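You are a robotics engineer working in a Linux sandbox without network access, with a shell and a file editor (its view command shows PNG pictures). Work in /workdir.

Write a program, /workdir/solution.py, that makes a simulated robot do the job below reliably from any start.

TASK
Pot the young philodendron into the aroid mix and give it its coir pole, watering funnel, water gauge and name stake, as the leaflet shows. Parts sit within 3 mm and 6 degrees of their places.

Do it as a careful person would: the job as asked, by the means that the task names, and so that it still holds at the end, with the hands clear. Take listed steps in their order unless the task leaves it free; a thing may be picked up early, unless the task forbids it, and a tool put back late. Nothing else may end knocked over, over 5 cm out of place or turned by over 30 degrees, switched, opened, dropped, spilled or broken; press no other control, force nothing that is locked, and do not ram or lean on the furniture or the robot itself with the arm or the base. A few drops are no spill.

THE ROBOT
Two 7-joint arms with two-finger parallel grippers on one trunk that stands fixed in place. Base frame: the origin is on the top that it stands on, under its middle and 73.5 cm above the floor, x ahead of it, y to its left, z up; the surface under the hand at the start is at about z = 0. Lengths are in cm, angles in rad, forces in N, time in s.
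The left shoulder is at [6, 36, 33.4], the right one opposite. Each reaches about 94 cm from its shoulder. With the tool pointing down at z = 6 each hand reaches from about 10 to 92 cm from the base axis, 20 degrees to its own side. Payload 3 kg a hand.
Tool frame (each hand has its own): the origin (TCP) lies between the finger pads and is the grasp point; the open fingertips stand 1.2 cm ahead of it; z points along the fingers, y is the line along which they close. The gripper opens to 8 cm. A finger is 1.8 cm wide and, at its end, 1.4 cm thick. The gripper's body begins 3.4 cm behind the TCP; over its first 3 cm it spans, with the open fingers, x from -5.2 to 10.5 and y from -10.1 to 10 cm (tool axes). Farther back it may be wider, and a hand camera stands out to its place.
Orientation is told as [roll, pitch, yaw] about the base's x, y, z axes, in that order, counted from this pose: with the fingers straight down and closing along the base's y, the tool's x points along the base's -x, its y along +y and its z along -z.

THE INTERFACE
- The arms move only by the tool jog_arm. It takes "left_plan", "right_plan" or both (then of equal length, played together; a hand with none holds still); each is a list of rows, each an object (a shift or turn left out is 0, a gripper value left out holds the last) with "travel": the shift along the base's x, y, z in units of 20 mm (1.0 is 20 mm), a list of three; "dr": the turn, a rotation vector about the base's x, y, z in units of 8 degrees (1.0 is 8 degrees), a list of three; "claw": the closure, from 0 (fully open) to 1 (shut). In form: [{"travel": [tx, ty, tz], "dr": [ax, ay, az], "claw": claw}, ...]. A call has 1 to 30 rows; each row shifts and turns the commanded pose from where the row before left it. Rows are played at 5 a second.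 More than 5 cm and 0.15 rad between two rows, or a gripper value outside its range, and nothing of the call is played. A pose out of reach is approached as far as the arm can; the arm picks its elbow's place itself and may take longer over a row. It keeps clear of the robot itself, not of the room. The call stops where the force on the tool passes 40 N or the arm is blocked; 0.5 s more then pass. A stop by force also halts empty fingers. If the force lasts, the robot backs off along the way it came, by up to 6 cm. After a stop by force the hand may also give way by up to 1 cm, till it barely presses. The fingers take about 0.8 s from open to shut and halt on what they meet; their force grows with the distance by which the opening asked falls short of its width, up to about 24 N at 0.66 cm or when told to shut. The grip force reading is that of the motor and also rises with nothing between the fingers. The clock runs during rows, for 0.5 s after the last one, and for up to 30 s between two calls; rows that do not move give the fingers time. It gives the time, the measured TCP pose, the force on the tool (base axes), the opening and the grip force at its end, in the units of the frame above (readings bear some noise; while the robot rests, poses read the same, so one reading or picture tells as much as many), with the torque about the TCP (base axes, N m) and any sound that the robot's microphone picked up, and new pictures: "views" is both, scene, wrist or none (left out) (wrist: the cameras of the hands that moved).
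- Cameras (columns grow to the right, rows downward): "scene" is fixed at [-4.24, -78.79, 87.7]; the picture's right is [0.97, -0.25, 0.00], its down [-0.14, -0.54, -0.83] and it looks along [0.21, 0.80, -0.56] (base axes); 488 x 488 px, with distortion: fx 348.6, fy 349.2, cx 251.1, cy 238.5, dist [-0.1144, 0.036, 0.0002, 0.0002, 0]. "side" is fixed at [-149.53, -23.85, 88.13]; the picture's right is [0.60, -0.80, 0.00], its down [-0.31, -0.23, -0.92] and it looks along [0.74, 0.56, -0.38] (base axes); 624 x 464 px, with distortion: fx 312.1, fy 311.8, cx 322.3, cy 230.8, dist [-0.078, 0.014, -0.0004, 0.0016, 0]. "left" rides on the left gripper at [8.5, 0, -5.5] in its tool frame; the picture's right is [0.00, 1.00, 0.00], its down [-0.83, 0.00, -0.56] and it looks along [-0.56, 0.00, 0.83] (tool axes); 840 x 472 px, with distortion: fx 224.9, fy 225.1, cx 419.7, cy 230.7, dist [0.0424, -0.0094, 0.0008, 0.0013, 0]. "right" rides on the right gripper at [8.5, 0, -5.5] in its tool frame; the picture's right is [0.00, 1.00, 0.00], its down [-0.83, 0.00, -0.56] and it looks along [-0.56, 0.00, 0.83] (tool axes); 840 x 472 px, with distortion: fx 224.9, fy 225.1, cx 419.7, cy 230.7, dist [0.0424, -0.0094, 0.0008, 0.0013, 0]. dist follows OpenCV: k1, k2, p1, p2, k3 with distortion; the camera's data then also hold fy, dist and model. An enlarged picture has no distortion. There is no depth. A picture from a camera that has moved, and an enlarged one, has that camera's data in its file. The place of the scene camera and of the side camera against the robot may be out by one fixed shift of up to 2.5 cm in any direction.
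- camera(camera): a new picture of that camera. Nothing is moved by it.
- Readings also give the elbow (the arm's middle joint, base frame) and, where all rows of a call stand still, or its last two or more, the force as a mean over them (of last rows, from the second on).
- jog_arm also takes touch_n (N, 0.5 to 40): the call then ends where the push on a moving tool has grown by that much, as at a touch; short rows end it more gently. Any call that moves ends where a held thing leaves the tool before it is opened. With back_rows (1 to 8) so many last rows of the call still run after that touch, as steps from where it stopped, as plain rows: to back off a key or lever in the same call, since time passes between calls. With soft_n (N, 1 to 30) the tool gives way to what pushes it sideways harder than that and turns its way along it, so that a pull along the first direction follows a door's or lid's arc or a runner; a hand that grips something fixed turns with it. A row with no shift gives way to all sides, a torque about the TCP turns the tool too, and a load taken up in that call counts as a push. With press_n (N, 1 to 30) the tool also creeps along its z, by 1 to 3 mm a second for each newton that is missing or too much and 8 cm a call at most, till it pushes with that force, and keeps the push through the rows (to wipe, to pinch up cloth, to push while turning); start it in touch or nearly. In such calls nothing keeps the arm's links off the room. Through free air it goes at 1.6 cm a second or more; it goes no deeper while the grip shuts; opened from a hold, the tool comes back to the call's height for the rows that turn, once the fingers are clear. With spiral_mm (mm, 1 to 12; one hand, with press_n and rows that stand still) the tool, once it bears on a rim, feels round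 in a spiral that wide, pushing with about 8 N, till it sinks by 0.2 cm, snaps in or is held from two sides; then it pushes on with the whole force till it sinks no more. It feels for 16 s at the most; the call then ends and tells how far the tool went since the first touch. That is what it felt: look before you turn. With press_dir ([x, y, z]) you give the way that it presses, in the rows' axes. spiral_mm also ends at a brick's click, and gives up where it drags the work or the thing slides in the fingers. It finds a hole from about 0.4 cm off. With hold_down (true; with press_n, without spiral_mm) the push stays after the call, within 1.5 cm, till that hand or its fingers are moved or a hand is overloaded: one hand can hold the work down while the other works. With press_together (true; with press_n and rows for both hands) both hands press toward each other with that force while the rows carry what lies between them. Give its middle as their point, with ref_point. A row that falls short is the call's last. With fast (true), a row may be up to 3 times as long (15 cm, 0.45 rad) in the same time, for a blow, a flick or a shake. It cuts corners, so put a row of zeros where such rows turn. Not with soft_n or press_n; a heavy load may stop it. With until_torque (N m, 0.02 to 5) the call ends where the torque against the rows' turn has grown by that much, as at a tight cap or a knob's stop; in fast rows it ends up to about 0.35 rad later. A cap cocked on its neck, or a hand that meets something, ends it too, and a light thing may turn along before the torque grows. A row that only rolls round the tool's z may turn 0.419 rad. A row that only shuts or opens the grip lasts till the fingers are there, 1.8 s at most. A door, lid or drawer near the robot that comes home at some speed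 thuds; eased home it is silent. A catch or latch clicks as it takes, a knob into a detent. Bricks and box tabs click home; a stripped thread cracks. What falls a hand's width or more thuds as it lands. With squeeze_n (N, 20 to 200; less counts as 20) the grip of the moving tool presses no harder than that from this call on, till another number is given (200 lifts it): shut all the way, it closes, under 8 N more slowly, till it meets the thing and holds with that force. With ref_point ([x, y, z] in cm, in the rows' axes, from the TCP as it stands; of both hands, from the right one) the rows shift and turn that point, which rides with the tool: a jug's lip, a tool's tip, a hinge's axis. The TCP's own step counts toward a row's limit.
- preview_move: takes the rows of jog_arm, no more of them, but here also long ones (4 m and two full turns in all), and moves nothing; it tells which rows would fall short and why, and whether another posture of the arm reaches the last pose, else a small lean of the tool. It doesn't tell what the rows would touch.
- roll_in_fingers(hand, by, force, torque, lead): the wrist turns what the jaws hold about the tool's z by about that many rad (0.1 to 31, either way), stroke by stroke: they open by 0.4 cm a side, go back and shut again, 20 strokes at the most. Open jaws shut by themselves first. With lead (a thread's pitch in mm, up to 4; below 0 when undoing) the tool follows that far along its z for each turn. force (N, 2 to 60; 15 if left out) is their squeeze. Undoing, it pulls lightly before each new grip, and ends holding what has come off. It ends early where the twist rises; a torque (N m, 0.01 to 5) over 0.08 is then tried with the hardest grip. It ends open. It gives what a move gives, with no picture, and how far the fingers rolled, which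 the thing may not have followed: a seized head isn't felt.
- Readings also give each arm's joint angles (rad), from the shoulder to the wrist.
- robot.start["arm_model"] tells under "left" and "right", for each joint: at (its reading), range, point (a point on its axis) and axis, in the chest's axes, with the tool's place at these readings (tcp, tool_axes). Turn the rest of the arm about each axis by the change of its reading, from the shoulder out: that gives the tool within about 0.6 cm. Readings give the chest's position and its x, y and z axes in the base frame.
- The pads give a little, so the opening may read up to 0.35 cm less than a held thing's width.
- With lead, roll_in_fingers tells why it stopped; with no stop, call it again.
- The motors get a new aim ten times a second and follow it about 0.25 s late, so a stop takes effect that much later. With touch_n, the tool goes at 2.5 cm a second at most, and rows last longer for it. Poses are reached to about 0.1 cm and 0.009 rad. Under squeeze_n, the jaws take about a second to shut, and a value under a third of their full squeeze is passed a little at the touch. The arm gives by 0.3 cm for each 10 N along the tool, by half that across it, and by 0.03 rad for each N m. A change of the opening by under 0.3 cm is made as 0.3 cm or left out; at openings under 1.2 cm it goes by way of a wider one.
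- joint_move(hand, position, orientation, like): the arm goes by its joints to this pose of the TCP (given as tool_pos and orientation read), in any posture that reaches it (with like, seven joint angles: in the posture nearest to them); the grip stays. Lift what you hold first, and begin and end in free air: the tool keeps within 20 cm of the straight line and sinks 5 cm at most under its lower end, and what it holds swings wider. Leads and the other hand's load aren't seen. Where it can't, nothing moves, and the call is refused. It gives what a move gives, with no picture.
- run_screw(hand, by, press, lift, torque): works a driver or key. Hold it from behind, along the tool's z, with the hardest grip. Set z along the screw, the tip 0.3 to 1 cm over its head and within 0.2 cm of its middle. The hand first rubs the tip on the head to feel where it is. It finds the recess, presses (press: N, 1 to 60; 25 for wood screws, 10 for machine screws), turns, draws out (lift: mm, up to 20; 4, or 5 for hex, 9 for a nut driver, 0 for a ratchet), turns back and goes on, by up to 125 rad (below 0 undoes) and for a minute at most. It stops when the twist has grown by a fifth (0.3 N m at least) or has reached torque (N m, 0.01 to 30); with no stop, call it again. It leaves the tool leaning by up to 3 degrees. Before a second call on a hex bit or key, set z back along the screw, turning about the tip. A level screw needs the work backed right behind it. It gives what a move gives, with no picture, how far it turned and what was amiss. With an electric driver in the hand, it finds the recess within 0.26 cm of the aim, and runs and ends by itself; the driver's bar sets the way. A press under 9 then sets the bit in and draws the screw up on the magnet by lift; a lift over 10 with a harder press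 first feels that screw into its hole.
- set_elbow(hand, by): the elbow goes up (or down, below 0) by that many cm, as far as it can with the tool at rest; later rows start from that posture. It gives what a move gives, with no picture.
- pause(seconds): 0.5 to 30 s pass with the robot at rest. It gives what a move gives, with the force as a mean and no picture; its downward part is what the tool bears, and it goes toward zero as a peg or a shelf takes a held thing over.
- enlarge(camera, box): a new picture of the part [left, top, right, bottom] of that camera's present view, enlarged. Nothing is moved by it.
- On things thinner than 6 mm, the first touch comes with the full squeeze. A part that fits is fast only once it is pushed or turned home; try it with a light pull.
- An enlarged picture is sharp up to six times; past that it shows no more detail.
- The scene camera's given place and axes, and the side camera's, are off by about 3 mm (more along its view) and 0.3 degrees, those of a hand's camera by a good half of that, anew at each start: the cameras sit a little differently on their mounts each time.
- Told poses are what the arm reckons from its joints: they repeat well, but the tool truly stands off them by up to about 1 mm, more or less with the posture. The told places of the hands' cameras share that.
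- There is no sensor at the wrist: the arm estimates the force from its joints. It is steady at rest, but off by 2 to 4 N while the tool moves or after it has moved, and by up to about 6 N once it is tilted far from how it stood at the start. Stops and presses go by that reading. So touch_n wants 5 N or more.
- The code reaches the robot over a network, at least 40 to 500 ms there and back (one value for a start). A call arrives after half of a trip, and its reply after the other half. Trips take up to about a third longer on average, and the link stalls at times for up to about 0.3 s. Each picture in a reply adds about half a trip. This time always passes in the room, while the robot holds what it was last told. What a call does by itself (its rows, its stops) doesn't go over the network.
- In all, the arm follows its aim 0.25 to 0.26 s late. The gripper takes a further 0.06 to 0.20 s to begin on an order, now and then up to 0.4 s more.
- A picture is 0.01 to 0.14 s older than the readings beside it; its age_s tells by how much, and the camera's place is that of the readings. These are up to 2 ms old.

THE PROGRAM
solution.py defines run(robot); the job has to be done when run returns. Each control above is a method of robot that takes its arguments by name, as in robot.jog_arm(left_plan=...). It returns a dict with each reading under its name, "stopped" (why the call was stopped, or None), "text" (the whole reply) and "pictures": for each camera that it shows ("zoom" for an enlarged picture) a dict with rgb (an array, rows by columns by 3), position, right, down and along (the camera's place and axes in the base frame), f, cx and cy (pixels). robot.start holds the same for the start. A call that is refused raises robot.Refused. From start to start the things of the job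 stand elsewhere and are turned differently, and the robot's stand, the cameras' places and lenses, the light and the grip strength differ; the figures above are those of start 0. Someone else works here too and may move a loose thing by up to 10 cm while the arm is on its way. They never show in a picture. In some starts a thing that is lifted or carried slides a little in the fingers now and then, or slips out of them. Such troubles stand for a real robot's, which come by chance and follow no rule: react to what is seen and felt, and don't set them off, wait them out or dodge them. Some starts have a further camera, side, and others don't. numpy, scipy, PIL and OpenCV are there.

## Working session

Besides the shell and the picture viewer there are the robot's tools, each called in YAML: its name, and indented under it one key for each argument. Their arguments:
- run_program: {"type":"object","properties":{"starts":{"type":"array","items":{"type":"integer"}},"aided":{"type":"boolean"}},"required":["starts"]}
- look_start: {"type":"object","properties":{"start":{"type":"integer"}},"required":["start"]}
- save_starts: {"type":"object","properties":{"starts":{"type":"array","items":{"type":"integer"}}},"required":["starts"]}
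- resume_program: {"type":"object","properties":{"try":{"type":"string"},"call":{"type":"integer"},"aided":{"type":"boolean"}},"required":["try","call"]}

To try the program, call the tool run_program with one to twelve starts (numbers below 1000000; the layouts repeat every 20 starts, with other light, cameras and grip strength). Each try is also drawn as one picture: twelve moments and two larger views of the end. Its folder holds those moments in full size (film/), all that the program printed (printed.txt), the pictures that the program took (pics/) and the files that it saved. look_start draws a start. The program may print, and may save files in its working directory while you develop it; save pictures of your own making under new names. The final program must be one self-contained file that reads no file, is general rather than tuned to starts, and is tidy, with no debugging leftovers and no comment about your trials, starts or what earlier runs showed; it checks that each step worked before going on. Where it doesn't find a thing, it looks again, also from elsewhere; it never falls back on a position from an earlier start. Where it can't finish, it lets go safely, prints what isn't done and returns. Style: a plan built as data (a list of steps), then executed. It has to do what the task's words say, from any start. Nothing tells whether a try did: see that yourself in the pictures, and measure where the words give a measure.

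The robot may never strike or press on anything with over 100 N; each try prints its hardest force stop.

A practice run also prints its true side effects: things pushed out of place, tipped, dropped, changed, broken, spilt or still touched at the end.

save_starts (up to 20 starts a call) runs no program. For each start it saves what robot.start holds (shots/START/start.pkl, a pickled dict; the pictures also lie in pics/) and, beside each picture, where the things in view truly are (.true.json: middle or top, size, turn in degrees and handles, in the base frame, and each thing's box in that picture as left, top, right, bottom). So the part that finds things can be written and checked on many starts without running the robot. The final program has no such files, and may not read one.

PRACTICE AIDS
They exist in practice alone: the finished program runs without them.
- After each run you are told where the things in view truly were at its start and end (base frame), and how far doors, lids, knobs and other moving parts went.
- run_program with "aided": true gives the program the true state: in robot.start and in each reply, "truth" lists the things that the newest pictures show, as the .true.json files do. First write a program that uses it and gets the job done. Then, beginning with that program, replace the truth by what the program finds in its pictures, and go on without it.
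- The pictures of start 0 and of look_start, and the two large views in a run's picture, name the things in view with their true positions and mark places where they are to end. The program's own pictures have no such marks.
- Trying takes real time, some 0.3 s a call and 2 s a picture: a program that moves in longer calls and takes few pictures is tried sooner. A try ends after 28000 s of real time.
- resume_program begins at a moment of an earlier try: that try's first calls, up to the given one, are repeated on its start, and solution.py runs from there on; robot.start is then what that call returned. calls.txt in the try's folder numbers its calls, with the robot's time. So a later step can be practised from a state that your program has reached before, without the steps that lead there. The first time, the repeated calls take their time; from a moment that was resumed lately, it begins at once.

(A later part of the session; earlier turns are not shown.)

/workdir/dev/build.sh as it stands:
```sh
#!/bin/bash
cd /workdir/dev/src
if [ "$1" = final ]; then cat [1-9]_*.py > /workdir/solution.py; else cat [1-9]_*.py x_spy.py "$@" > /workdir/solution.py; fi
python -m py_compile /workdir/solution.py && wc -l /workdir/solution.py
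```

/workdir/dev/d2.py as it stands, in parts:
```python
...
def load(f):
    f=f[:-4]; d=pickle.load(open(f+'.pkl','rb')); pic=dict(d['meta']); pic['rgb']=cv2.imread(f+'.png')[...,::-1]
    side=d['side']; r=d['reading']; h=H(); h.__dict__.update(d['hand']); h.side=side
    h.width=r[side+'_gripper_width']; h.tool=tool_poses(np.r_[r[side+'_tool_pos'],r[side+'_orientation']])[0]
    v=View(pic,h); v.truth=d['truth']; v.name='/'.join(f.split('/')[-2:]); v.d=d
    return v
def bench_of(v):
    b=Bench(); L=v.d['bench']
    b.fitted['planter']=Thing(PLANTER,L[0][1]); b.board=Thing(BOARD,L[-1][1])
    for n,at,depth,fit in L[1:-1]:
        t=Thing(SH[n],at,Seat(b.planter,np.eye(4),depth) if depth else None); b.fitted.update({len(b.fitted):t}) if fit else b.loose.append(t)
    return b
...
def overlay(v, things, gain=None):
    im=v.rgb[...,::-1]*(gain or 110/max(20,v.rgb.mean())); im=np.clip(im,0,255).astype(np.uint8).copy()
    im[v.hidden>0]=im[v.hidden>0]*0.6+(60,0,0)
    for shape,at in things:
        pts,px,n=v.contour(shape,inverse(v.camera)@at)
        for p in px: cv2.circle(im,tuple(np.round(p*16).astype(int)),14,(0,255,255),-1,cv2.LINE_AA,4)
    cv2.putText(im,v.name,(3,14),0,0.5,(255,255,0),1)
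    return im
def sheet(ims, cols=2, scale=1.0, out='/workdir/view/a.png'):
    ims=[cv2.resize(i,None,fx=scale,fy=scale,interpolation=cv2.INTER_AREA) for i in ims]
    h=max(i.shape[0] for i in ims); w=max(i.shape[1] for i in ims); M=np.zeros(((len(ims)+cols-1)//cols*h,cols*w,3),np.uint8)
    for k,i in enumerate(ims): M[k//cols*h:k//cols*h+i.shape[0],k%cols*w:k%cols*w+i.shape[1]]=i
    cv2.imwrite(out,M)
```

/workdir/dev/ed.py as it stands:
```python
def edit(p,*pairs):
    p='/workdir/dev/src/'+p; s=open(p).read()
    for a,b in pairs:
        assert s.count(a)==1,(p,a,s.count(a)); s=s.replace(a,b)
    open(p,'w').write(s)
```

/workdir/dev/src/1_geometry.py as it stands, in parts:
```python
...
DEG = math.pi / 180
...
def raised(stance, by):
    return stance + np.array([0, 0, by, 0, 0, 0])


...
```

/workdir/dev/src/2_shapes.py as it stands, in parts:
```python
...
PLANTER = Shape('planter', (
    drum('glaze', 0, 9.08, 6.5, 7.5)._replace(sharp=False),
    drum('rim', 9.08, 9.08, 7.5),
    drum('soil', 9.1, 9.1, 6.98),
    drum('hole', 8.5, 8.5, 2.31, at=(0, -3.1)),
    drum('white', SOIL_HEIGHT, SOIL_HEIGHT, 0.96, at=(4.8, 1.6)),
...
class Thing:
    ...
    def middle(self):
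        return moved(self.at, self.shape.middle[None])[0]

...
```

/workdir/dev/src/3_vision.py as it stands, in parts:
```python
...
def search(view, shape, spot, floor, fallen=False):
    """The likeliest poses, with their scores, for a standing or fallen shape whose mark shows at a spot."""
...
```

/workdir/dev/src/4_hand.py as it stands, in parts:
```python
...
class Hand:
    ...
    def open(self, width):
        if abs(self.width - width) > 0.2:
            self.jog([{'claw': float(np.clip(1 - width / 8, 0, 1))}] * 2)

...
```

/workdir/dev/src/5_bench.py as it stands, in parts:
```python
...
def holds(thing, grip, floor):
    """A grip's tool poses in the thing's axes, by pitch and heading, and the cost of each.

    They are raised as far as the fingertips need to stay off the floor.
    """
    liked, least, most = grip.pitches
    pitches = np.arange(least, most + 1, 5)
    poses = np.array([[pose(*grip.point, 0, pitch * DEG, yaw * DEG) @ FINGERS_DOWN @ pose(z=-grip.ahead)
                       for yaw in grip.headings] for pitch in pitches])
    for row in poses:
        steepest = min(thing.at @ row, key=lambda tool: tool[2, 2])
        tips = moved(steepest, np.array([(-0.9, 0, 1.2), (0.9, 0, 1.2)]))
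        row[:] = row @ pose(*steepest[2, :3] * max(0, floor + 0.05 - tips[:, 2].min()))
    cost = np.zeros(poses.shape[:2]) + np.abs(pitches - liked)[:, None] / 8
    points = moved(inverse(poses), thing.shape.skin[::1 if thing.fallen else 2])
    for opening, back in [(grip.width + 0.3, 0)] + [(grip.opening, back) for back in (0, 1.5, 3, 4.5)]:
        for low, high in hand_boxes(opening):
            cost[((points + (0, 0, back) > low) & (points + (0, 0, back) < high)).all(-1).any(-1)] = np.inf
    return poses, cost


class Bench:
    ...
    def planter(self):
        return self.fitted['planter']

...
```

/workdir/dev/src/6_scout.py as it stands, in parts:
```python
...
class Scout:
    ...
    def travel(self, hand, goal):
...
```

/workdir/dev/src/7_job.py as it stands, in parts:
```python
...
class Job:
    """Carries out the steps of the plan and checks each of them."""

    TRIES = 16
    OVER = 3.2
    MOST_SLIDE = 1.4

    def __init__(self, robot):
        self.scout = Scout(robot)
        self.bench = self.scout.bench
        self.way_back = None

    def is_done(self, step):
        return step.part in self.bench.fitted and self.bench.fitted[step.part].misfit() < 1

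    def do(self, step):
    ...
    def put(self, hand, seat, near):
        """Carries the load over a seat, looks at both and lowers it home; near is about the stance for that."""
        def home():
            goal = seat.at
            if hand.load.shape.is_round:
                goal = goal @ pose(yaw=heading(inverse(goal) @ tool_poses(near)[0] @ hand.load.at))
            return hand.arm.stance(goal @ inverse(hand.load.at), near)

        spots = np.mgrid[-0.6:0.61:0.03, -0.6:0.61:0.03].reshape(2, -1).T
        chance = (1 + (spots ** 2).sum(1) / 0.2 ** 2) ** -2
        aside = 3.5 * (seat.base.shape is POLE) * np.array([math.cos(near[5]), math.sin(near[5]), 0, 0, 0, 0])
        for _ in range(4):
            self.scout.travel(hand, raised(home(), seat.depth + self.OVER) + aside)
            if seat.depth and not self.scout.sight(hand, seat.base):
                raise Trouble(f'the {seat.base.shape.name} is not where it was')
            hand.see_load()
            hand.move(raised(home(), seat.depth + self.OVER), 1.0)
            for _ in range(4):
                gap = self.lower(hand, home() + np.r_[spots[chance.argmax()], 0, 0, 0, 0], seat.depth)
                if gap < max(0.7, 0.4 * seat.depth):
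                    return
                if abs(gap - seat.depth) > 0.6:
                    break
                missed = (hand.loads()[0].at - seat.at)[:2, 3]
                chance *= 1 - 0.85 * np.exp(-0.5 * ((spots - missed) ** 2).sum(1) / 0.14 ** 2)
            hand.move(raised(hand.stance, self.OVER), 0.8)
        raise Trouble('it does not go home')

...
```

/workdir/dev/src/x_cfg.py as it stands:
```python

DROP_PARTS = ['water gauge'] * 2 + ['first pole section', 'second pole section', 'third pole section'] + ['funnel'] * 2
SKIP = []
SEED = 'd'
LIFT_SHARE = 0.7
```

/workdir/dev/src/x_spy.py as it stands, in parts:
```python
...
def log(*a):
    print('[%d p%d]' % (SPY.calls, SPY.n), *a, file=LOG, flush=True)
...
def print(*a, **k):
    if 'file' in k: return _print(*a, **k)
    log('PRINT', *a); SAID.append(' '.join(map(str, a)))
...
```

```bash
cd /workdir && ls runs/039_start19/pics | grep -E "^14[0-9]_" ; cat dev/src/3_vision.py
```

```text
149_zoom.json
149_zoom.png


# ---------------------------------------------------------------- seeing

# Logs of red / green, blue / green and brightness, each against the board's; then their spreads.
COLOURS = {
    'board': (0.00, -0.01, -0.10, 0.012, 0.025, 0.35),
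    'table': (0.26, -0.24, -0.15, 0.02, 0.03, 0.30),
    'wood': (0.255, -0.185, -0.20, 0.025, 0.04, 0.38),
    'bamboo': (0.205, -0.24, -0.15, 0.03, 0.06, 0.38),
    'white': (0.07, 0.08, 0.05, 0.028, 0.03, 0.38),
    'clear': (0.04, 0.06, -0.20, 0.04, 0.03, 0.25),
    'red': (0.59, 0.05, -0.42, 0.18, 0.05, 0.30),
    'coir': (0.29, -0.18, -1.10, 0.05, 0.07, 0.32),
    'clay': (0.38, -0.16, -0.96, 0.045, 0.05, 0.36),
    'pot': (0.21, -0.045, -1.05, 0.07, 0.06, 0.42),
    'soil': (0.26, -0.02, -0.95, 0.10, 0.075, 0.45),
    'hole': (0.17, 0.03, -1.60, 0.08, 0.12, 0.60),
    'leaf': (-0.50, -0.73, -1.05, 0.16, 0.30, 0.38),
    'stalk': (-0.16, -0.56, -1.27, 0.07, 0.15, 0.30),
    'green': (-0.30, -0.19, -0.87, 0.085, 0.07, 0.40),
    'shade': (-0.43, -0.26, -1.40, 0.12, 0.08, 0.35),
    'rim': (-0.42, 0.16, -0.27, 0.085, 0.03, 0.25),
    'glaze': (-0.19, 0.02, -0.58, 0.07, 0.03, 0.28),
}
UNSEEN = 0.2


def camera_pose(picture):
    matrix = np.eye(4)
    matrix[:3, :3] = np.stack([picture['right'], picture['down'], picture['along']], 1)
    matrix[:3, 3] = picture['position']
    return matrix


def fill(canvas, pixels, value):
    """Paints the convex hull of some pixels and gives the indices of its corners."""
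    pixels = np.clip(pixels, -4000, 4000).astype(np.float32)
    corners = cv2.convexHull(pixels, returnPoints=False)[:, 0]
    cv2.fillConvexPoly(canvas, np.round(pixels[corners] * 16).astype(np.int32), value, shift=4)
    return corners


class View:
    """An enlarged picture from a hand's camera."""

    def __init__(self, picture, hand):
        self.hand = hand
        self.camera = hand.tool @ hand.lens
        self.focal = picture['f']
        self.centre = np.array([picture['cx'], picture['cy']])
        self.rgb = picture['rgb'].astype(np.float32)
        self.likenesses = {}
        self.hidden = np.zeros(self.rgb.shape[:2], np.uint8)
        for low, high in hand_boxes(hand.width)[:5]:
            corners = lattice(np.maximum(low, (-9, -99, -6)), high, 99)
            fill(self.hidden, self.pixels(moved(inverse(hand.lens), corners)), 1)
        self.hidden = cv2.dilate(self.hidden, np.ones((5, 5), np.uint8), iterations=1 + int(self.focal / 300))

    def pixels(self, points):
        """Where points given in the camera's axes show."""
        return points[..., :2] / np.maximum(points[..., 2:], 0.5) * self.focal + self.centre

    def cover(self, things):
        """This view without the part that these things take up."""
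        view = copy.copy(self)
        view.likenesses = {}
        for thing in things:
            seen = inverse(self.camera) @ thing.at
            mask = np.zeros_like(self.hidden)
            for piece in thing.showing.pieces:
                points = moved(seen, piece.points)
                if points[:, 2].min() > 1:
                    fill(mask, self.pixels(points), 1)
            view.hidden = view.hidden | cv2.dilate(mask, np.ones((7, 7), np.uint8))
        return view

    def shows(self, points):
        """The share of some points that is in the picture and not hidden."""
        pixels = np.round(self.pixels(moved(inverse(self.camera), points))).astype(int)
        pixels = pixels[((pixels >= 0) & (pixels < self.hidden.shape[::-1])).all(1)]
        return (self.hidden[pixels[:, 1], pixels[:, 0]] == 0).sum() / len(points)

    def learn_board_colour(self, top):
        """Takes the middle of what is grey-green among some points as the board's colour, if enough of it shows."""
        top = moved(inverse(self.camera), top)
        within = np.zeros_like(self.hidden)
        if (top[:, 2] > 3).any():
            fill(within, self.pixels(top[top[:, 2] > 3]), 1)
        logs = np.log(cv2.GaussianBlur(self.rgb, (0, 0), 2.0) + 5)[within > self.hidden][::4]
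        tint = logs[:, (0, 2)] - logs[:, 1:2]
        middle, wide = np.array([-0.04, -0.16]), np.array([0.11, 0.14])
        for _ in range(3):
            near = (np.abs(tint - middle) < wide).all(1)
            if near.sum() < 6000:
                return
            middle, wide = np.median(tint[near], axis=0), np.array([0.03, 0.05])
        self.hand.board_colour = np.median(logs[near], axis=0)

    def paint(self, shape, seen, corner=(0, 0), size=None, shrink=1):
        """A map of which piece shows where (counted from 1), and each piece's outline."""
        eye = inverse(seen)[2, 3]
        order = sorted(range(len(shape.pieces)), key=lambda i: (
            shape.pieces[i].colour != 'clear', i if shape.pieces[i].points[-1, 2] < eye else 99 - i))
        labels = np.zeros(self.hidden.shape if size is None else size[::-1], np.uint8)
        outlines = {}
        for i in order:
            points = shape.pieces[i].points
            pixels = (self.pixels(moved(seen, points)) + 0.5) / shrink - 0.5 - corner
            outlines[i] = points[fill(labels, pixels, i + 1)]
        return labels, outlines

    def ray(self, pixel, height):
        """The point at a height that shows at a pixel."""
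        way = self.camera[:3, :3] @ np.r_[(pixel - self.centre) / self.focal, 1]
        return self.camera[:3, 3] + way * (height - self.camera[2, 3]) / min(way[2], -0.05)

    def likeness(self, colour, shrink):
        """For each pixel of the shrunk picture, how well the colour explains it, from 0 to 1."""
        if shrink not in self.likenesses:
            small = cv2.resize(cv2.GaussianBlur(self.rgb, (0, 0), 1.0), None, fx=1 / shrink, fy=1 / shrink,
                               interpolation=cv2.INTER_AREA)
            logs = np.log(small + 5) - self.hand.board_colour
            tint = np.dstack([logs[..., 0] - logs[..., 1], logs[..., 2] - logs[..., 1], logs.mean(2)])
            odds = np.array([-np.log(model[3:]).sum() - 4 * np.log1p((((tint - model[:3]) / model[3:]) ** 2).sum(2) / 5)
                             for model in COLOURS.values()])
            maps = np.exp(0.4 * (odds - odds.max(0))).astype(np.float32)
            maps[:, cv2.resize(self.hidden, small.shape[1::-1], interpolation=cv2.INTER_NEAREST) > 0] = UNSEEN
            self.likenesses[shrink] = dict(zip(COLOURS, maps))
        return self.likenesses[shrink][colour]

    def spots(self, colour, radius, level):
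        """Pixels at the middle of patches of a colour that are about that wide, the clearest first."""
        size = radius * self.focal / (self.camera[2, 3] - level - 3)
        shrink = 2 if size < 20 else 4
        likeness = self.likeness(colour, shrink)
        near, far = (cv2.GaussianBlur(likeness, (0, 0), k * size / shrink) for k in (0.6, 2.0))
        patch = near - far
        window = np.ones((2 * int(size / shrink) + 1,) * 2, np.uint8)
        rows, columns = np.nonzero((patch == cv2.dilate(patch, window)) & (patch > 0.1))
        order = np.argsort(-patch[rows, columns])
        return np.c_[columns, rows][order] * shrink + (shrink - 1) / 2

    def match(self, shape, at, slack):
        """How well the colours show a shape within slack (cm) of a pose, and where they show it best."""
        seen = inverse(self.camera) @ at
        points = moved(seen, shape.points)
        if points[:, 2].min() < 1.5:
            return 0.0, at
        scale = self.focal / points[:, 2].mean()
        pixels = self.pixels(points)
        shrink = 2 if np.ptp(pixels, axis=0).max() < 200 else 4
        band, play = max(2, round(0.5 * scale / shrink)), math.ceil(slack * scale / shrink)
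        limit = np.array(self.hidden.shape[::-1])
        if (pixels.max(0) < 0).any() or (pixels.min(0) > limit).any():
            return 0.0, at
        pixels = np.clip(pixels, -limit, 2 * limit)
        corner = np.floor(pixels.min(0) / shrink).astype(int) - band - 1
        size = np.ceil(pixels.max(0) / shrink).astype(int) + band + 2 - corner
        labels = self.paint(shape, seen, corner, size, shrink)[0]
        around = (cv2.dilate(labels, np.ones((2 * band + 1,) * 2, np.uint8)) > 0) & (labels == 0)
        colours = [piece.colour for piece in shape.pieces]
        crop = np.array([[1, 0, play - corner[0]], [0, 1, play - corner[1]]], float)
        scores, weights = np.zeros((2 * play + 1,) * 2), 1e-6
        for colour in set(colours):
            inside = np.array([False] + [other == colour for other in colours])[labels]
            if inside.sum() > 3:
                template = (inside / inside.sum() - around / max(1, around.sum())).astype(np.float32)
                part = cv2.warpAffine(self.likeness(colour, shrink), crop, (size + 2 * play).tolist(),
                                      flags=cv2.INTER_NEAREST, borderValue=UNSEEN)
                scores += math.sqrt(inside.sum()) * cv2.matchTemplate(part, template, cv2.TM_CCORR)
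                weights += math.sqrt(inside.sum())
        shift = np.array(np.unravel_index(scores.argmax(), scores.shape)[::-1]) - play
        middle = moved(at, shape.middle[None])[0]
        step = self.ray(self.pixels(moved(seen, shape.middle[None])[0]) + shift * shrink, middle[2]) - middle
        return scores.max() / weights, pose(*step) @ at

    def contour(self, shape, seen):
        """Points of the thing on the edges that should show, with their pixels and normals."""
        labels, outlines = self.paint(shape, seen)
        colours = np.array([''] + [piece.colour for piece in shape.pieces])
        rank = np.zeros(len(colours), int)
        rank[np.array(list(outlines)) + 1] = np.arange(1, len(colours))
        size = np.array(labels.shape[::-1])
        found = []
        for i, corners in outlines.items():
            if not shape.pieces[i].sharp or len(corners) < 3:
                continue
            ring = np.r_[corners, corners[:1]]
            sides = np.diff(self.pixels(moved(seen, ring)), axis=0)
            lengths = np.linalg.norm(sides, axis=1) + 1e-9
            ends = np.cumsum(lengths)
            along = np.linspace(0, ends[-1], int(np.clip(ends[-1] / 5, 24, 150)), endpoint=False) + 0.1
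            side = np.minimum(np.searchsorted(ends, along), len(ends) - 1)
            share = 1 - (ends[side] - along) / lengths[side]
            points = ring[side] + share[:, None] * (ring[side + 1] - ring[side])
            pixels = self.pixels(moved(seen, points))
            normals = sides[side][:, ::-1] * (1, -1) / lengths[side, None]
            keep = ((pixels > 4) & (pixels < size - 5)).all(1)
            points, pixels, normals = points[keep], pixels[keep], normals[keep]
            inner, outer = (np.round(pixels + step * normals).astype(int).T[::-1] for step in (-1.5, 2.5))
            inside, outside = labels[tuple(inner)], labels[tuple(outer)]
            keep = (inside == i + 1) & (rank[outside] < rank[i + 1]) & (colours[outside] != colours[i + 1])
            keep &= self.hidden[tuple(outer)] + self.hidden[tuple(inner)] == 0
            found.append(np.c_[points, pixels, normals][keep])
        return np.split(np.concatenate(found + [np.zeros((0, 7))]), (3, 5), axis=1)

    def edges(self, pixels, normals, reach):
        """How far out along each normal the picture's edge lies, and how clear it is."""
        step = max(0.5, reach / 8)
        across = np.arange(-13, 14) * step
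        tangents = normals[:, ::-1] * (1, -1)
        spots = (pixels[:, None, None] + across[:, None, None] * normals[:, None, None]
                 + np.arange(-3, 4)[:, None] * max(1.0, step * 0.7) * tangents[:, None, None])
        spots = spots.reshape(len(pixels), -1, 2).astype(np.float32)
        smooth = cv2.GaussianBlur(self.rgb, (0, 0), max(0.7, step * 0.7))
        profile = cv2.remap(smooth, spots, None, cv2.INTER_LINEAR, borderMode=cv2.BORDER_REPLICATE)
        profile = np.log(profile.reshape(len(pixels), len(across), 7, 3).mean(2) + 25)
        change = sum(weight * (profile[:, 4 + k:23 + k] - profile[:, 4 - k:23 - k])
                     for k, weight in ((1, 0.3), (2, 0.35), (3, 0.2), (4, 0.1)))
        grey = change.mean(2, keepdims=True)
        strength = np.sqrt(grey[..., 0] ** 2 + 3 * ((change - grey) ** 2).sum(2))
        middle = strength[:, 1:-1]
        peaks = middle * ((middle >= strength[:, :-2]) & (middle >= strength[:, 2:]))
        best = (peaks * np.exp(-0.5 * (across[5:-5] / (0.7 * reach)) ** 2)).argmax(1)
        rows = np.arange(len(pixels))
        before, peak, after = (strength[rows, best + k] for k in range(3))
        offset = across[5 + best] + step * np.clip(0.5 * (after - before) / (2 * peak - before - after + 1e-6), -1, 1)
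        clarity = peaks[rows, best]
        return offset, clarity ** 2 / (clarity ** 2 + 0.08 ** 2)


Fit = namedtuple('Fit', 'values support')


def fit_edges(view, shape, seen, values, spread, reach=0.35, rounds=6):
    """Moves a model's outline onto the edges in a picture.

    seen(values) is the pose of the shape in the camera's axes. The values are held near their
    first guess by their spread. Edges are sought within reach (cm), then ever closer.
    """
    first, values, spread = np.array(values, float), np.array(values, float), np.array(spread, float)
    support = 0.0
    for turn in range(rounds):
        points, pixels, normals = view.contour(shape, seen(values))
        if len(points) < 5:
            return Fit(values, 0.0)
        scale = view.focal / np.median(moved(seen(values), points)[:, 2])
        span = max(4.0, scale * max(0.09, reach * 0.6 ** turn))
        offsets, weights = view.edges(pixels, normals, span)
        trials = [view.pixels(moved(seen(values + 1e-4 * unit), points)) for unit in np.eye(len(values))]
        slopes = np.einsum('knd,nd->nk', (np.array(trials) - pixels) / 1e-4, normals)
        change = np.zeros(len(values))
        for widen in (3, 2, 1.5, 1, 1, 1):
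            trust = weights / (1 + (4 * (offsets - slopes @ change) / (span * widen)) ** 2) ** 1.5
            rows = slopes * (4 * trust / span ** 2)[:, None]
            normal = rows.T @ slopes + np.diag(spread ** -2.0)
            change = np.linalg.solve(normal, rows.T @ offsets + (first - values) / spread ** 2)
        values += change
        support = float(trust.mean())
    return Fit(values, support)


def turned(shape, at, turn):
    """A pose turned about the shape's middle by a rotation vector in the base's axes."""
    middle = pose(*moved(at, shape.middle[None])[0])
    return middle @ nudge([0, 0, 0, *turn]) @ inverse(middle) @ at


def tipped(shape, at, angle):
    """A pose tipped further, or back, till it leans by an angle."""
    axis = np.cross((0, 0, 1), at[:3, 2])
    return turned(shape, at, axis * (angle - tilt(at)) / (np.linalg.norm(axis) + 1e-9))


def grounded(shape, at, floor):
    """A pose raised or lowered till the shape touches the floor; floor(points) is its height under them."""
    points = moved(at, shape.skin)
    return pose(z=(floor(points) - points[:, 2]).max()) @ at


def by_score(trials):
    return sorted(trials, key=lambda trial: -trial[0])


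def search(view, shape, spot, floor, fallen=False):
    """The likeliest poses, with their scores, for a standing or fallen shape whose mark shows at a spot."""
    marked = np.concatenate([piece.points for piece in shape.pieces if piece.colour == shape.mark[0]])
    level = floor(view.ray(spot, shape.mark[1]))
    trials = []
    for side, angle in shape.falls if fallen else [(0, 0)]:
        ring = []
        for yaw in ANY_HEADING if angle % 180 or not shape.is_round else [0]:
            at = grounded(shape, pose(pitch=angle * DEG, yaw=yaw * DEG) @ pose(yaw=-side * DEG), lambda _: level)
            mark = moved(at, marked).mean(0)
            ring.append(view.match(shape, pose(*(view.ray(spot, mark[2]) - mark)) @ at, 1.0 + shape.mark[1] * 0.6))
        peaks = [trial for i, trial in enumerate(ring) if trial[0] >= max(ring[i - 1][0], ring[i + 1 - len(ring)][0])]
        trials += by_score(peaks)[:3 if fallen else 1]
    for _, at in by_score(trials)[:4]:
        may_lean = fallen and (shape.is_soft or np.ptp(floor(moved(at, shape.skin))) > 0)
        axes = np.eye(3) if may_lean else np.eye(3)[2:] * (fallen or not shape.is_round)
        best = view.match(shape, grounded(shape, at, floor), 0.8)
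        for step in (10, 10, 5, 5, 2.5) if fallen else (7, 3.5):
            for turn in np.r_[axes, -axes] * step * DEG:
                best = by_score([best, view.match(shape, grounded(shape, turned(shape, best[1], turn), floor), 0.8)])[0]
        yield best


def locate(view, shape, at, spread, reach=0.35):
    """Refines a pose by the edges; spread is its doubt along and about the base's axes."""
    foot = pose(*at[:3, 3])
    rest = inverse(foot) @ at
    if shape.is_round and tilt(at) < 10 * DEG:
        spread = (*spread[:5], 0)
    fit = fit_edges(view, shape, lambda values: inverse(view.camera) @ foot @ nudge(values) @ rest,
                    np.zeros(6), np.maximum(spread, 1e-4), reach)
    return fit.support, foot @ nudge(fit.values) @ rest


def locate_held(view, shape, at, width):
    """Refines the pose, in the tool's axes, of a thing that can slide and swing between the pads.

    A soft thing is drawn together from its own width, which is allowed for and then left out. A thin
    one shows only its edge, which tells nothing of a swing. A large slide has to show clearly.
    """
    def seen(values):
        return inverse(view.hand.lens) @ np.diag([1, values[6], 1, 1]) @ shifted(values[:6])

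    def shifted(values):
        return plumb @ nudge(values) @ inverse(plumb) @ at

    down = -view.hand.tool[2, :3]
    plumb = pose(pitch=math.atan2(down[0], down[2]))
    squash, spread, kept = 1.0, (0.3, 0.05, 0.3, 0.01, 0.1, 0.01, 1e-4), (1, 0, 1, 0, 1, 0)
    guesses = [(slide, 0) for slide in (0, 0.5, 1, 1.5, 2, 2.5)]
    if shape.is_soft:
        squash, spread = min(1.0, 1.13 * view.hand.width / width), (0.3, 0.15, 0.3, 0.1, 0.12, 0.15, 0.1)
    if view.hand.width < 0.55:
        spread, kept = (0.1, 0.05, 0.3, 0.01, 1e-4, 0.01, 1e-4), (0, 0, 1, 0, 0, 0)
    else:
        guesses += [(slide, swing) for slide, size in ((0, 0.12), (0.5, 0.25), (1.5, 0.15)) for swing in (size, -size)]
    still, best = (fit_edges(view, shape, seen, [0] * 6 + [squash], np.multiply(spread, [free] * 6 + [1]), reach=0.25)
                   for free in (0.1, 1))
    for slide, swing in guesses:
        fit = fit_edges(view, shape, seen, [0, 0, slide, 0, swing, 0, squash], spread, reach=0.5, rounds=7)
        if fit.support > best.support + 0.04:
            best = fit_edges(view, shape, seen, fit.values, spread, reach=0.25)
    slid = shifted(best.values[:6] * kept)
    return best.support, slid if apart(slid, at) < 0.3 or best.support > 1.4 * still.support else at
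```

View /workdir/runs/039_start19/pics/147_zoom.png

```text
The path /workdir/runs/039_start19/pics/147_zoom.png does not exist. Please provide a valid path.
```

View /workdir/runs/039_start19/pics/149_zoom.png

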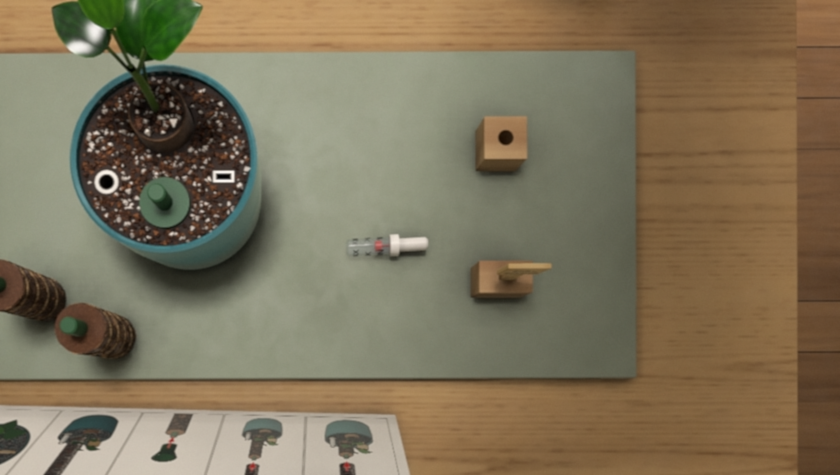

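```bash
cd /workdir && ls runs/039_start19/pics/*_zoom.png | xargs -n1 basename | sort -n | sed -n 22,26p; cat dev/d2.py | head -60
```

```text
161_zoom.png
167_zoom.png
175_zoom.png
184_zoom.png
199_zoom.png
import pickle, glob, sys, os, time, numpy as np
for f in sorted(glob.glob('/workdir/dev/src/[1-9]_*.py')): exec(compile(open(f).read(),f,'exec'))
np.set_printoptions(precision=2,suppress=True,linewidth=200)
NAMES = {'planter': ('planter', (0, 0, 5.5)), 'philodendron': ('philodendron', (-0.33, -1.83, 7.6)),
         'water gauge': ('gauge', (0, 0, 3.9)), 'name stake': ('stake', (0, 0, 3.55)),
         'pole section': ('pole', (0, 0, 4.5)), 'funnel': ('funnel', (0, 0, 2.4))}
SH={s.name:s for s in (PLANTER,PLANT,GAUGE,STAKE,POLE,FUNNEL,HOLDER,REST,BOARD)}
class H:
    lens=property(lambda h: h.mount@h.correction)
def load(f):
    f=f[:-4]; d=pickle.load(open(f+'.pkl','rb')); pic=dict(d['meta']); pic['rgb']=cv2.imread(f+'.png')[...,::-1]
    side=d['side']; r=d['reading']; h=H(); h.__dict__.update(d['hand']); h.side=side
    h.width=r[side+'_gripper_width']; h.tool=tool_poses(np.r_[r[side+'_tool_pos'],r[side+'_orientation']])[0]
    v=View(pic,h); v.truth=d['truth']; v.name='/'.join(f.split('/')[-2:]); v.d=d
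    return v
def bench_of(v):
    b=Bench(); L=v.d['bench']
    b.fitted['planter']=Thing(PLANTER,L[0][1]); b.board=Thing(BOARD,L[-1][1])
    for n,at,depth,fit in L[1:-1]:
        t=Thing(SH[n],at,Seat(b.planter,np.eye(4),depth) if depth else None); b.fitted.update({len(b.fitted):t}) if fit else b.loose.append(t)
    return b
def err(v,shape,at):
    key,c=NAMES[shape.name]; centre=moved(at,np.array([c]))[0]
    found=[t for t in v.truth if key in t['name']]
    if not found: return np.full(3,np.nan),None
    t=min(found,key=lambda t:np.linalg.norm(centre-t['centre'])); return centre-t['centre'],t
def files(pat, runs='*'): return sorted(glob.glob(f'/workdir/runs/{runs}/d[0-9]*_{pat}.pkl'))
def overlay(v, things, gain=None):
    im=v.rgb[...,::-1]*(gain or 110/max(20,v.rgb.mean())); im=np.clip(im,0,255).astype(np.uint8).copy()
    im[v.hidden>0]=im[v.hidden>0]*0.6+(60,0,0)
    for shape,at in things:
        pts,px,n=v.contour(shape,inverse(v.camera)@at)
        for p in px: cv2.circle(im,tuple(np.round(p*16).astype(int)),14,(0,255,255),-1,cv2.LINE_AA,4)
    cv2.putText(im,v.name,(3,14),0,0.5,(255,255,0),1)
    return im
def sheet(ims, cols=2, scale=1.0, out='/workdir/view/a.png'):
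    ims=[cv2.resize(i,None,fx=scale,fy=scale,interpolation=cv2.INTER_AREA) for i in ims]
    h=max(i.shape[0] for i in ims); w=max(i.shape[1] for i in ims); M=np.zeros(((len(ims)+cols-1)//cols*h,cols*w,3),np.uint8)
    for k,i in enumerate(ims): M[k//cols*h:k//cols*h+i.shape[0],k%cols*w:k%cols*w+i.shape[1]]=i
    cv2.imwrite(out,M)
```

```bash
cd /workdir && ls runs/039_start19 | grep "^d" | sed -n 44,52p; cat > /tmp/v.py <<'E'
exec(open('/workdir/dev/d2.py').read())
fs=sorted(glob.glob('/workdir/runs/039_start19/d0*24_*.pkl'))
print(fs)
v=load(fs[0]); b=bench_of(v)
print(v.d.keys())
sheet([overlay(v,[(PLANTER,b.planter.at)])],cols=1)
E
python /tmp/v.py
```

```text
d022_sight_gauge.png
d023_held_gauge.pkl
d023_held_gauge.png
d024_base_planter.pkl
d024_base_planter.png
d025_held_gauge.pkl
d025_held_gauge.png
d026_survey_left.pkl
d026_survey_left.png
['/workdir/runs/039_start19/d024_base_planter.pkl']
dict_keys(['meta', 'truth', 'side', 'box', 'hand', 'bench', 'reading'])
```

View /workdir/view/a.png

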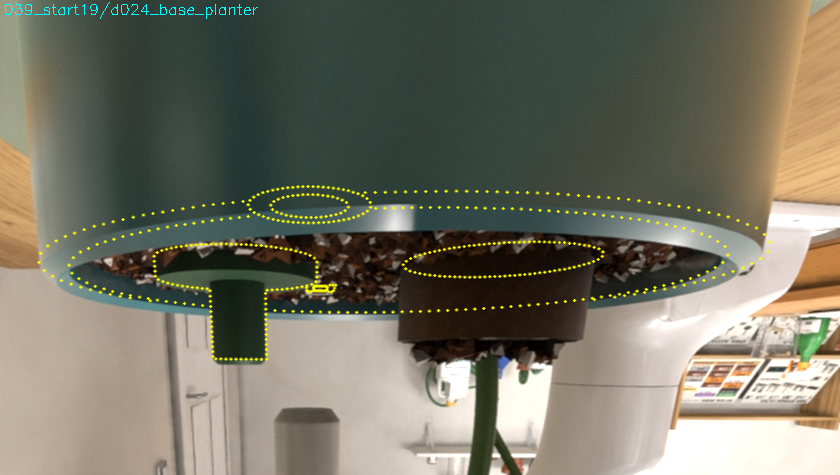

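```bash
cd /workdir && cat > /tmp/s.py <<'E'
import glob,re,numpy as np
rows=[]
for f in sorted(glob.glob('/workdir/runs/0[23]*/log.txt')):
    pitch=None; w=None; sc=[]
    for l in open(f):
        m=re.search(r'jog \w \d+ \[([^\]]*)\] \[([^\]]*)\] w ([\d.]+)',l)
        if m: pitch=float(m.group(2).split()[1]); w=float(m.group(3)); z=float(m.group(1).split()[2]); sc=[]
        m=re.search(r'confirm (planter|pole section|stake holder) ([\d.]+)',l)
        if m: sc.append(float(m.group(2)))
        m=re.search(r'SIGHT (planter|pole) (True|False) \[[^\]]*\] err \[([^\]]*)\]',l)
        if m and pitch is not None and w<5.4 and sc and z<42 and z>14:
            e=np.array(m.group(3).split(),float)
            rows.append((m.group(1),pitch,m.group(2)=='True',max(sc),np.hypot(*e[:2]),f.split('/')[-2]))
for kind in('planter','pole'):
  print(kind)
  for lo in range(-80,80,10):
    r=[x for x in rows if x[0]==kind and lo<=x[1]<lo+10]
    if r: print(lo,len(r),'ok %.2f'%np.mean([x[2] for x in r]),'score med %.2f min %.2f'%(np.median([x[3] for x in r]),min(x[3] for x in r)),'err med %.2f max %.2f'%(np.nanmedian([x[4] for x in r]),np.nanmax([x[4] for x in r])), sorted({x[5] for x in r})[:5] if lo<-25 else '')
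E
python /tmp/s.py
```

```text
planter
-80 15 ok 0.20 score med 0.16 min 0.00 err med 0.12 max 0.35 ['039_start19', '039_start9']
-10 12 ok 0.92 score med 0.58 min 0.17 err med 0.11 max 0.15 
0 17 ok 1.00 score med 0.66 min 0.51 err med 0.06 max 0.10 
10 142 ok 0.99 score med 0.52 min 0.12 err med 0.07 max 0.43 
20 94 ok 0.88 score med 0.43 min 0.11 err med 0.08 max 0.21 
30 32 ok 0.88 score med 0.48 min 0.12 err med 0.10 max 0.18 
40 34 ok 1.00 score med 0.52 min 0.30 err med 0.11 max 0.18 
50 37 ok 1.00 score med 0.50 min 0.31 err med 0.11 max 0.17 
60 25 ok 1.00 score med 0.48 min 0.43 err med 0.11 max 0.18 
pole
-20 2 ok 1.00 score med 0.41 min 0.37 err med 0.06 max 0.07 
-10 3 ok 1.00 score med 0.38 min 0.37 err med 0.09 max 0.21 
0 42 ok 0.93 score med 0.46 min 0.11 err med 0.06 max 0.17 
10 131 ok 0.99 score med 0.48 min 0.13 err med 0.06 max 0.16 
20 34 ok 1.00 score med 0.46 min 0.36 err med 0.06 max 0.18 
30 21 ok 1.00 score med 0.42 min 0.36 err med 0.06 max 0.14 
40 11 ok 1.00 score med 0.39 min 0.30 err med 0.08 max 0.20 
50 2 ok 1.00 score med 0.32 min 0.23 err med 0.13 max 0.13 
```

```bash
cd /workdir && sed -n 1588,1604p runs/039_start19/log.txt | cut -c1-330; grep -h "limit at" runs/03[2-9]*/log.txt | cut -c1-200
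```

```text
[946 p122] GRASP 3s left gauge tilt 93 at [35.18 16.92  1.9 ] grip 1 [35. 15.  2.] [  0.  23. -88.] -> planter0 [37. -7. 12.] [  -0.  -70. -270.]
[948 p122] jog l 18 [35.28 12.81 37.98] [  0.4  22.9 -88.1] w 7.99 F [1.1, -0.6, -1.7] 
[949 p122] jog l 12 [35.28 12.75  7.92] [ -0.3  23.2 -88.3] w 7.99 F [-0.8, -1.2, -0.5] 
[950 p122] jog l 2 [35.29 12.76  7.92] [ -0.3  23.1 -88.3] w 3.64 F [-0.8, -1.1, -0.5] 
[954 p123]     confirm water gauge 0.42 [35.09 20.57  2.09] tilt 93
[954 p123]     confirm water gauge 0.42 [35.09 20.57  2.09] tilt 93
[954 p123] SIGHT gauge True [35.09 20.57  2.09] err [ 0.03 -0.12 -0.02] tilt 93.0/93 
[955 p123] jog l 5 [35.35 13.94  5.22] [  0.2  23.1 -88.1] w 3.64 F [0.2, -1.5, -0.5] 
[957 p124]     confirm water gauge 0.44 [35.07 20.58  2.08] tilt 93
[957 p124]     confirm water gauge 0.44 [35.07 20.58  2.08] tilt 93
[957 p124] SIGHT gauge True [35.07 20.58  2.08] err [-0.   -0.12 -0.03] tilt 93.0/93 
[958 p124] jog l 6 [35.2  15.03  2.38] [  0.2  23.1 -88.1] w 3.64 F [-0.7, -0.8, -1.4] stopped in row 6 (left hand): the force on the tool passed its limit at 40 
[959 p124] jog l 4 [35.21 15.03  2.38] [  0.2  23.1 -88.1] w 1.53 F [-0.8, -0.8, -1.2] 
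[960 p124] jog l 6 [35.2  15.05  5.92] [  0.2  23.1 -88.1] w 1.53 F [-0.2, -0.8, -2.0] 
[962 p125]     held fit 0.58 foot [ 0.14  0.   -0.14] swing 1.6 before err [-0.06 -0.1  -0.01] tilt 93.0/93
[962 p125] HELD slid -0.08 err [-0.06 -0.02  0.07] tilt 94.6/93
[964 p125] jog l 10 [35.21 15.02 22.75] [  0.2  23.1 -88. ] w 1.53 F [0.5, -0.5, -1.6] 
[267 p48] jog l 5 [45.12 13.18 11.2 ] [ 0.3 10.3 15.2] w 0.0 F [0.0, -1.0, 2.2] stopped in row 5 (left hand): the force on the tool passed its limit at 40 
[453 p64] jog l 10 [34.76 25.58  2.44] [  0.1  34.8 179.4] w 3.5 F [-2.3, 1.9, -0.1] stopped in row 7 (left hand): the force on the tool passed its limit at 40 
[482 p59] jog l 9 [33.58 26.06  8.56] [ 0.7 30.9 50.6] w 7.96 F [-1.4, 0.4, -2.4] stopped in row 9 (left hand): the force on the tool passed its limit at 40 
[482 p59] PRINT name stake: the left hand was stopped: stopped in row 9 (left hand): the force on the tool passed its limit at 40 N (the readings are from after the stop); the commanded pose is now th
[85 p13] jog l 6 [31.09 21.05  4.36] [-10.9   9.1 -93.9] w 3.18 F [0.7, 0.6, 3.2] stopped in row 6 (left hand): the force on the tool passed its limit at 40 
[958 p124] jog l 6 [35.2  15.03  2.38] [  0.2  23.1 -88.1] w 3.64 F [-0.7, -0.8, -1.4] stopped in row 6 (left hand): the force on the tool passed its limit at 40 
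```

```bash
cd /workdir && python - <<'E'
exec(open('dev/ed.py').read())
edit('7_job.py',
("""    MOST_SLIDE = 1.4
""","""    MOST_SLIDE = 1.4
    LEAST_LOOKING_PITCH = -20 * DEG
"""),
("""            self.scout.travel(hand, raised(home(), seat.depth + self.OVER) + aside)
            if seat.depth and""","""            outlook = raised(home(), seat.depth + self.OVER) + aside
            if seat.depth:
                outlook[4] = max(outlook[4], self.LEAST_LOOKING_PITCH)
            self.scout.travel(hand, outlook)
            if seat.depth and"""))
edit('5_bench.py',
("""    for row in poses:
        steepest""","""    lowest = floor + np.clip(0.15 * (thing.middle[2] - floor), 0.05, 0.15)
    for row in poses:
        steepest"""),
("max(0, floor + 0.05 - tips[:, 2].min())","max(0, lowest - tips[:, 2].min())"))
E
dev/build.sh x_cfg.py x_drop.py; awk 'length>120' dev/src/[1-7]_*.py
```

```text
1901 /workdir/solution.py
```

run_program:
  starts: [19,9,4,14,7,17]
  aided: true

```text
start 19: the program ran to its end; ended at 845 s after 622 calls; force stops 0; side effects: none; picture: runs/040_start19/film.png
truly, at the start (base frame, cm): young philodendron middle [47.2, 14.2, 8.5], turned -175.0 degrees; coir pole section middle [48.2, -9.3, 5.4], turned -93.0 degrees; coir pole section middle [50.3, -27.2, 5.4], turned -98.0 degrees; coir pole section middle [44.5, -16.2, 5.4], turned 135.0 degrees; watering funnel middle [34.6, -31.1, 3.3], turned -52.0 degrees; water gauge middle [36.8, 36.4, 4.8], turned 119.0 degrees; bamboo name stake middle [43.1, 28.5, 4.9], turned -90.0 degrees; leaflet middle [65.1, -2.7, 13.3], turned -92.0 degrees; glazed planter middle [35.0, -1.5, 6.4], turned -90.0 degrees; work board middle [36.2, -1.5, 1.8], turned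 -90.0 degrees
truly, at the end (base frame, cm): young philodendron middle [30.0, -1.2, 14.1], turned -90.0 degrees; coir pole section middle [38.4, -1.5, 21.4], turned -93.0 degrees; coir pole section middle [38.4, -1.5, 14.4], turned -68.0 degrees; coir pole section middle [38.4, -1.5, 28.4], turned 134.0 degrees; watering funnel middle [38.5, -1.5, 33.3], turned -52.0 degrees; water gauge middle [36.5, -6.3, 10.6], turned 151.0 degrees; bamboo name stake middle [36.2, 3.2, 10.1], turned -90.0 degrees
17 troubles; All parts are in their places. calls 622 t 845.2 cpu 71

start 9: the program ran to its end; ended at 1536 s after 834 calls; force stops 0; side effects: none; picture: runs/040_start9/film.png
truly, at the start (base frame, cm): young philodendron middle [37.1, 20.0, 8.5], turned 17.0 degrees; coir pole section middle [41.0, -13.0, 5.4], turned -29.0 degrees; coir pole section middle [42.6, -21.8, 5.4], turned 113.0 degrees; coir pole section middle [31.3, -11.6, 5.4], turned 88.0 degrees; watering funnel middle [35.5, -29.8, 3.3], turned -153.0 degrees; water gauge middle [34.2, 31.9, 4.8], turned -112.0 degrees; bamboo name stake middle [38.1, 33.5, 4.9], turned -90.0 degrees; leaflet middle [60.8, 5.6, 13.3], turned -89.0 degrees; glazed planter middle [30.0, 3.5, 6.4], turned -90.0 degrees; work board middle [31.2, 3.5, 1.8], turned -90.0 degrees
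truly, at the end (base frame, cm): young philodendron middle [25.1, 3.7, 14.1], turned -87.0 degrees; coir pole section middle [33.4, 3.5, 21.4], turned -29.0 degrees; coir pole section middle [33.4, 3.5, 14.4], turned 112.0 degrees; coir pole section middle [33.4, 3.5, 28.4], turned -43.0 degrees; watering funnel middle [33.4, 3.5, 33.3], turned -143.0 degrees; water gauge middle [23.6, 19.2, 1.9], turned -145.0 degrees; bamboo name stake middle [31.2, 8.2, 10.1], turned -90.0 degrees
18 troubles; Not fitted: water gauge. calls 834 t 1535.5 cpu 194

start 4: the program ran to its end; ended at 1000 s after 727 calls; force stops 0; side effects: none; picture: runs/040_start4/film.png
truly, at the start (base frame, cm): young philodendron middle [46.4, 13.9, 8.5], turned 1.0 degrees; coir pole section middle [32.9, -17.0, 5.4], turned -77.0 degrees; coir pole section middle [33.8, -25.2, 5.4], turned 16.0 degrees; coir pole section middle [42.0, -17.9, 5.4], turned 78.0 degrees; watering funnel middle [45.6, -37.3, 3.3], turned 95.0 degrees; water gauge middle [33.4, 36.5, 4.8], turned -26.0 degrees; bamboo name stake middle [43.1, 28.5, 4.9], turned -90.0 degrees; leaflet middle [64.4, 0.0, 13.3], turned -90.0 degrees; glazed planter middle [35.0, -1.5, 6.4], turned -90.0 degrees; work board middle [36.2, -1.5, 1.8], turned -90.0 degrees
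truly, at the end (base frame, cm): young philodendron middle [30.1, -1.2, 14.1], turned -90.0 degrees; coir pole section middle [38.4, -1.4, 28.4], turned 51.0 degrees; coir pole section middle [38.4, -1.4, 21.4], turned 16.0 degrees; coir pole section middle [38.4, -1.5, 14.4], turned 108.0 degrees; watering funnel middle [38.3, -1.4, 33.3], turned 105.0 degrees; water gauge middle [36.5, -6.3, 10.6], turned -27.0 degrees; bamboo name stake middle [36.2, 3.2, 10.1], turned -91.0 degrees
14 troubles; All parts are in their places. calls 727 t 999.9 cpu 66

start 14: the program ran to its end; ended at 873 s after 539 calls; force stops 0; side effects: none; picture: runs/040_start14/film.png
truly, at the start (base frame, cm): young philodendron middle [32.7, 16.3, 8.5], turned 103.0 degrees; coir pole section middle [28.9, -23.5, 5.4], turned -90.0 degrees; coir pole section middle [49.5, -30.6, 5.4], turned -14.0 degrees; coir pole section middle [46.2, -20.0, 5.4], turned 72.0 degrees; watering funnel middle [37.7, -31.2, 3.3], turned -24.0 degrees; bamboo name stake middle [43.1, 23.5, 4.9], turned -90.0 degrees; leaflet middle [64.1, -4.9, 13.3], turned -90.0 degrees; glazed planter middle [35.0, -6.5, 6.4], turned -90.0 degrees; work board middle [36.2, -6.5, 1.8], turned -90.0 degrees
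truly, at the end (base frame, cm): young philodendron middle [30.1, -6.2, 14.1], turned -91.0 degrees; coir pole section middle [38.5, -6.5, 28.4], turned -92.0 degrees; coir pole section middle [38.4, -6.5, 21.4], turned -13.0 degrees; coir pole section middle [38.4, -6.5, 14.4], turned 56.0 degrees; watering funnel middle [38.5, -6.5, 33.3], turned -14.0 degrees; water gauge middle [36.5, -11.3, 10.6], turned 35.0 degrees; bamboo name stake middle [36.2, -1.8, 10.1], turned -90.0 degrees
14 troubles; All parts are in their places. calls 539 t 872.6 cpu 56

start 7: the program ran to its end; ended at 872 s after 658 calls; force stops 0; side effects: none; picture: runs/040_start7/film.png
truly, at the start (base frame, cm): young philodendron middle [37.1, 22.9, 8.5], turned 104.0 degrees; coir pole section middle [28.0, -10.0, 5.4], turned 110.0 degrees; coir pole section middle [28.4, -25.4, 5.4], turned 127.0 degrees; coir pole section middle [36.6, -12.0, 5.4], turned 152.0 degrees; watering funnel middle [36.7, -30.1, 3.3], turned 97.0 degrees; bamboo name stake middle [38.1, 33.5, 4.9], turned -90.0 degrees; leaflet middle [60.7, 3.0, 13.3], turned -93.0 degrees
truly, at the end (base frame, cm): young philodendron middle [25.1, 3.8, 14.1], turned -90.0 degrees; coir pole section middle [33.3, 3.5, 21.4], turned 111.0 degrees; coir pole section middle [33.3, 3.5, 28.4], turned 127.0 degrees; coir pole section middle [33.4, 3.5, 14.4], turned -163.0 degrees; watering funnel middle [33.4, 3.6, 33.3], turned -16.0 degrees; water gauge middle [31.5, -1.3, 10.6], turned -67.0 degrees; bamboo name stake middle [31.2, 8.2, 10.1], turned -89.0 degrees
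16 troubles; All parts are in their places. calls 658 t 871.7 cpu 69

start 17: the program ran to its end; ended at 1494 s after 803 calls; force stops 0; side effects: none; picture: runs/040_start17/film.png
truly, at the start (base frame, cm): young philodendron middle [34.7, 17.8, 8.5], turned 15.0 degrees; coir pole section middle [45.7, -15.4, 5.4], turned -42.0 degrees; coir pole section middle [32.7, -29.6, 5.4], turned 159.0 degrees; coir pole section middle [45.2, 13.2, 5.4], turned -97.0 degrees; watering funnel middle [47.3, -28.2, 3.3], turned 142.0 degrees; water gauge middle [34.9, 28.4, 4.8], turned 116.0 degrees; bamboo name stake middle [43.1, 28.5, 4.9], turned -90.0 degrees; leaflet middle [65.0, -1.7, 13.3], turned -91.0 degrees
truly, at the end (base frame, cm): young philodendron middle [30.1, -1.2, 14.1], turned -90.0 degrees; coir pole section middle [38.3, -1.4, 21.4], turned -43.0 degrees; coir pole section middle [38.4, -1.4, 28.4], turned 158.0 degrees; coir pole section middle [38.3, -1.5, 14.4], turned -98.0 degrees; watering funnel middle [38.4, -1.4, 33.3], turned 97.0 degrees; water gauge middle [36.6, -6.3, 10.6], turned -45.0 degrees; bamboo name stake middle [35.2, 10.5, 1.1], turned 91.0 degrees
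21 troubles; Not fitted: name stake. calls 803 t 1494.0 cpu 197
```

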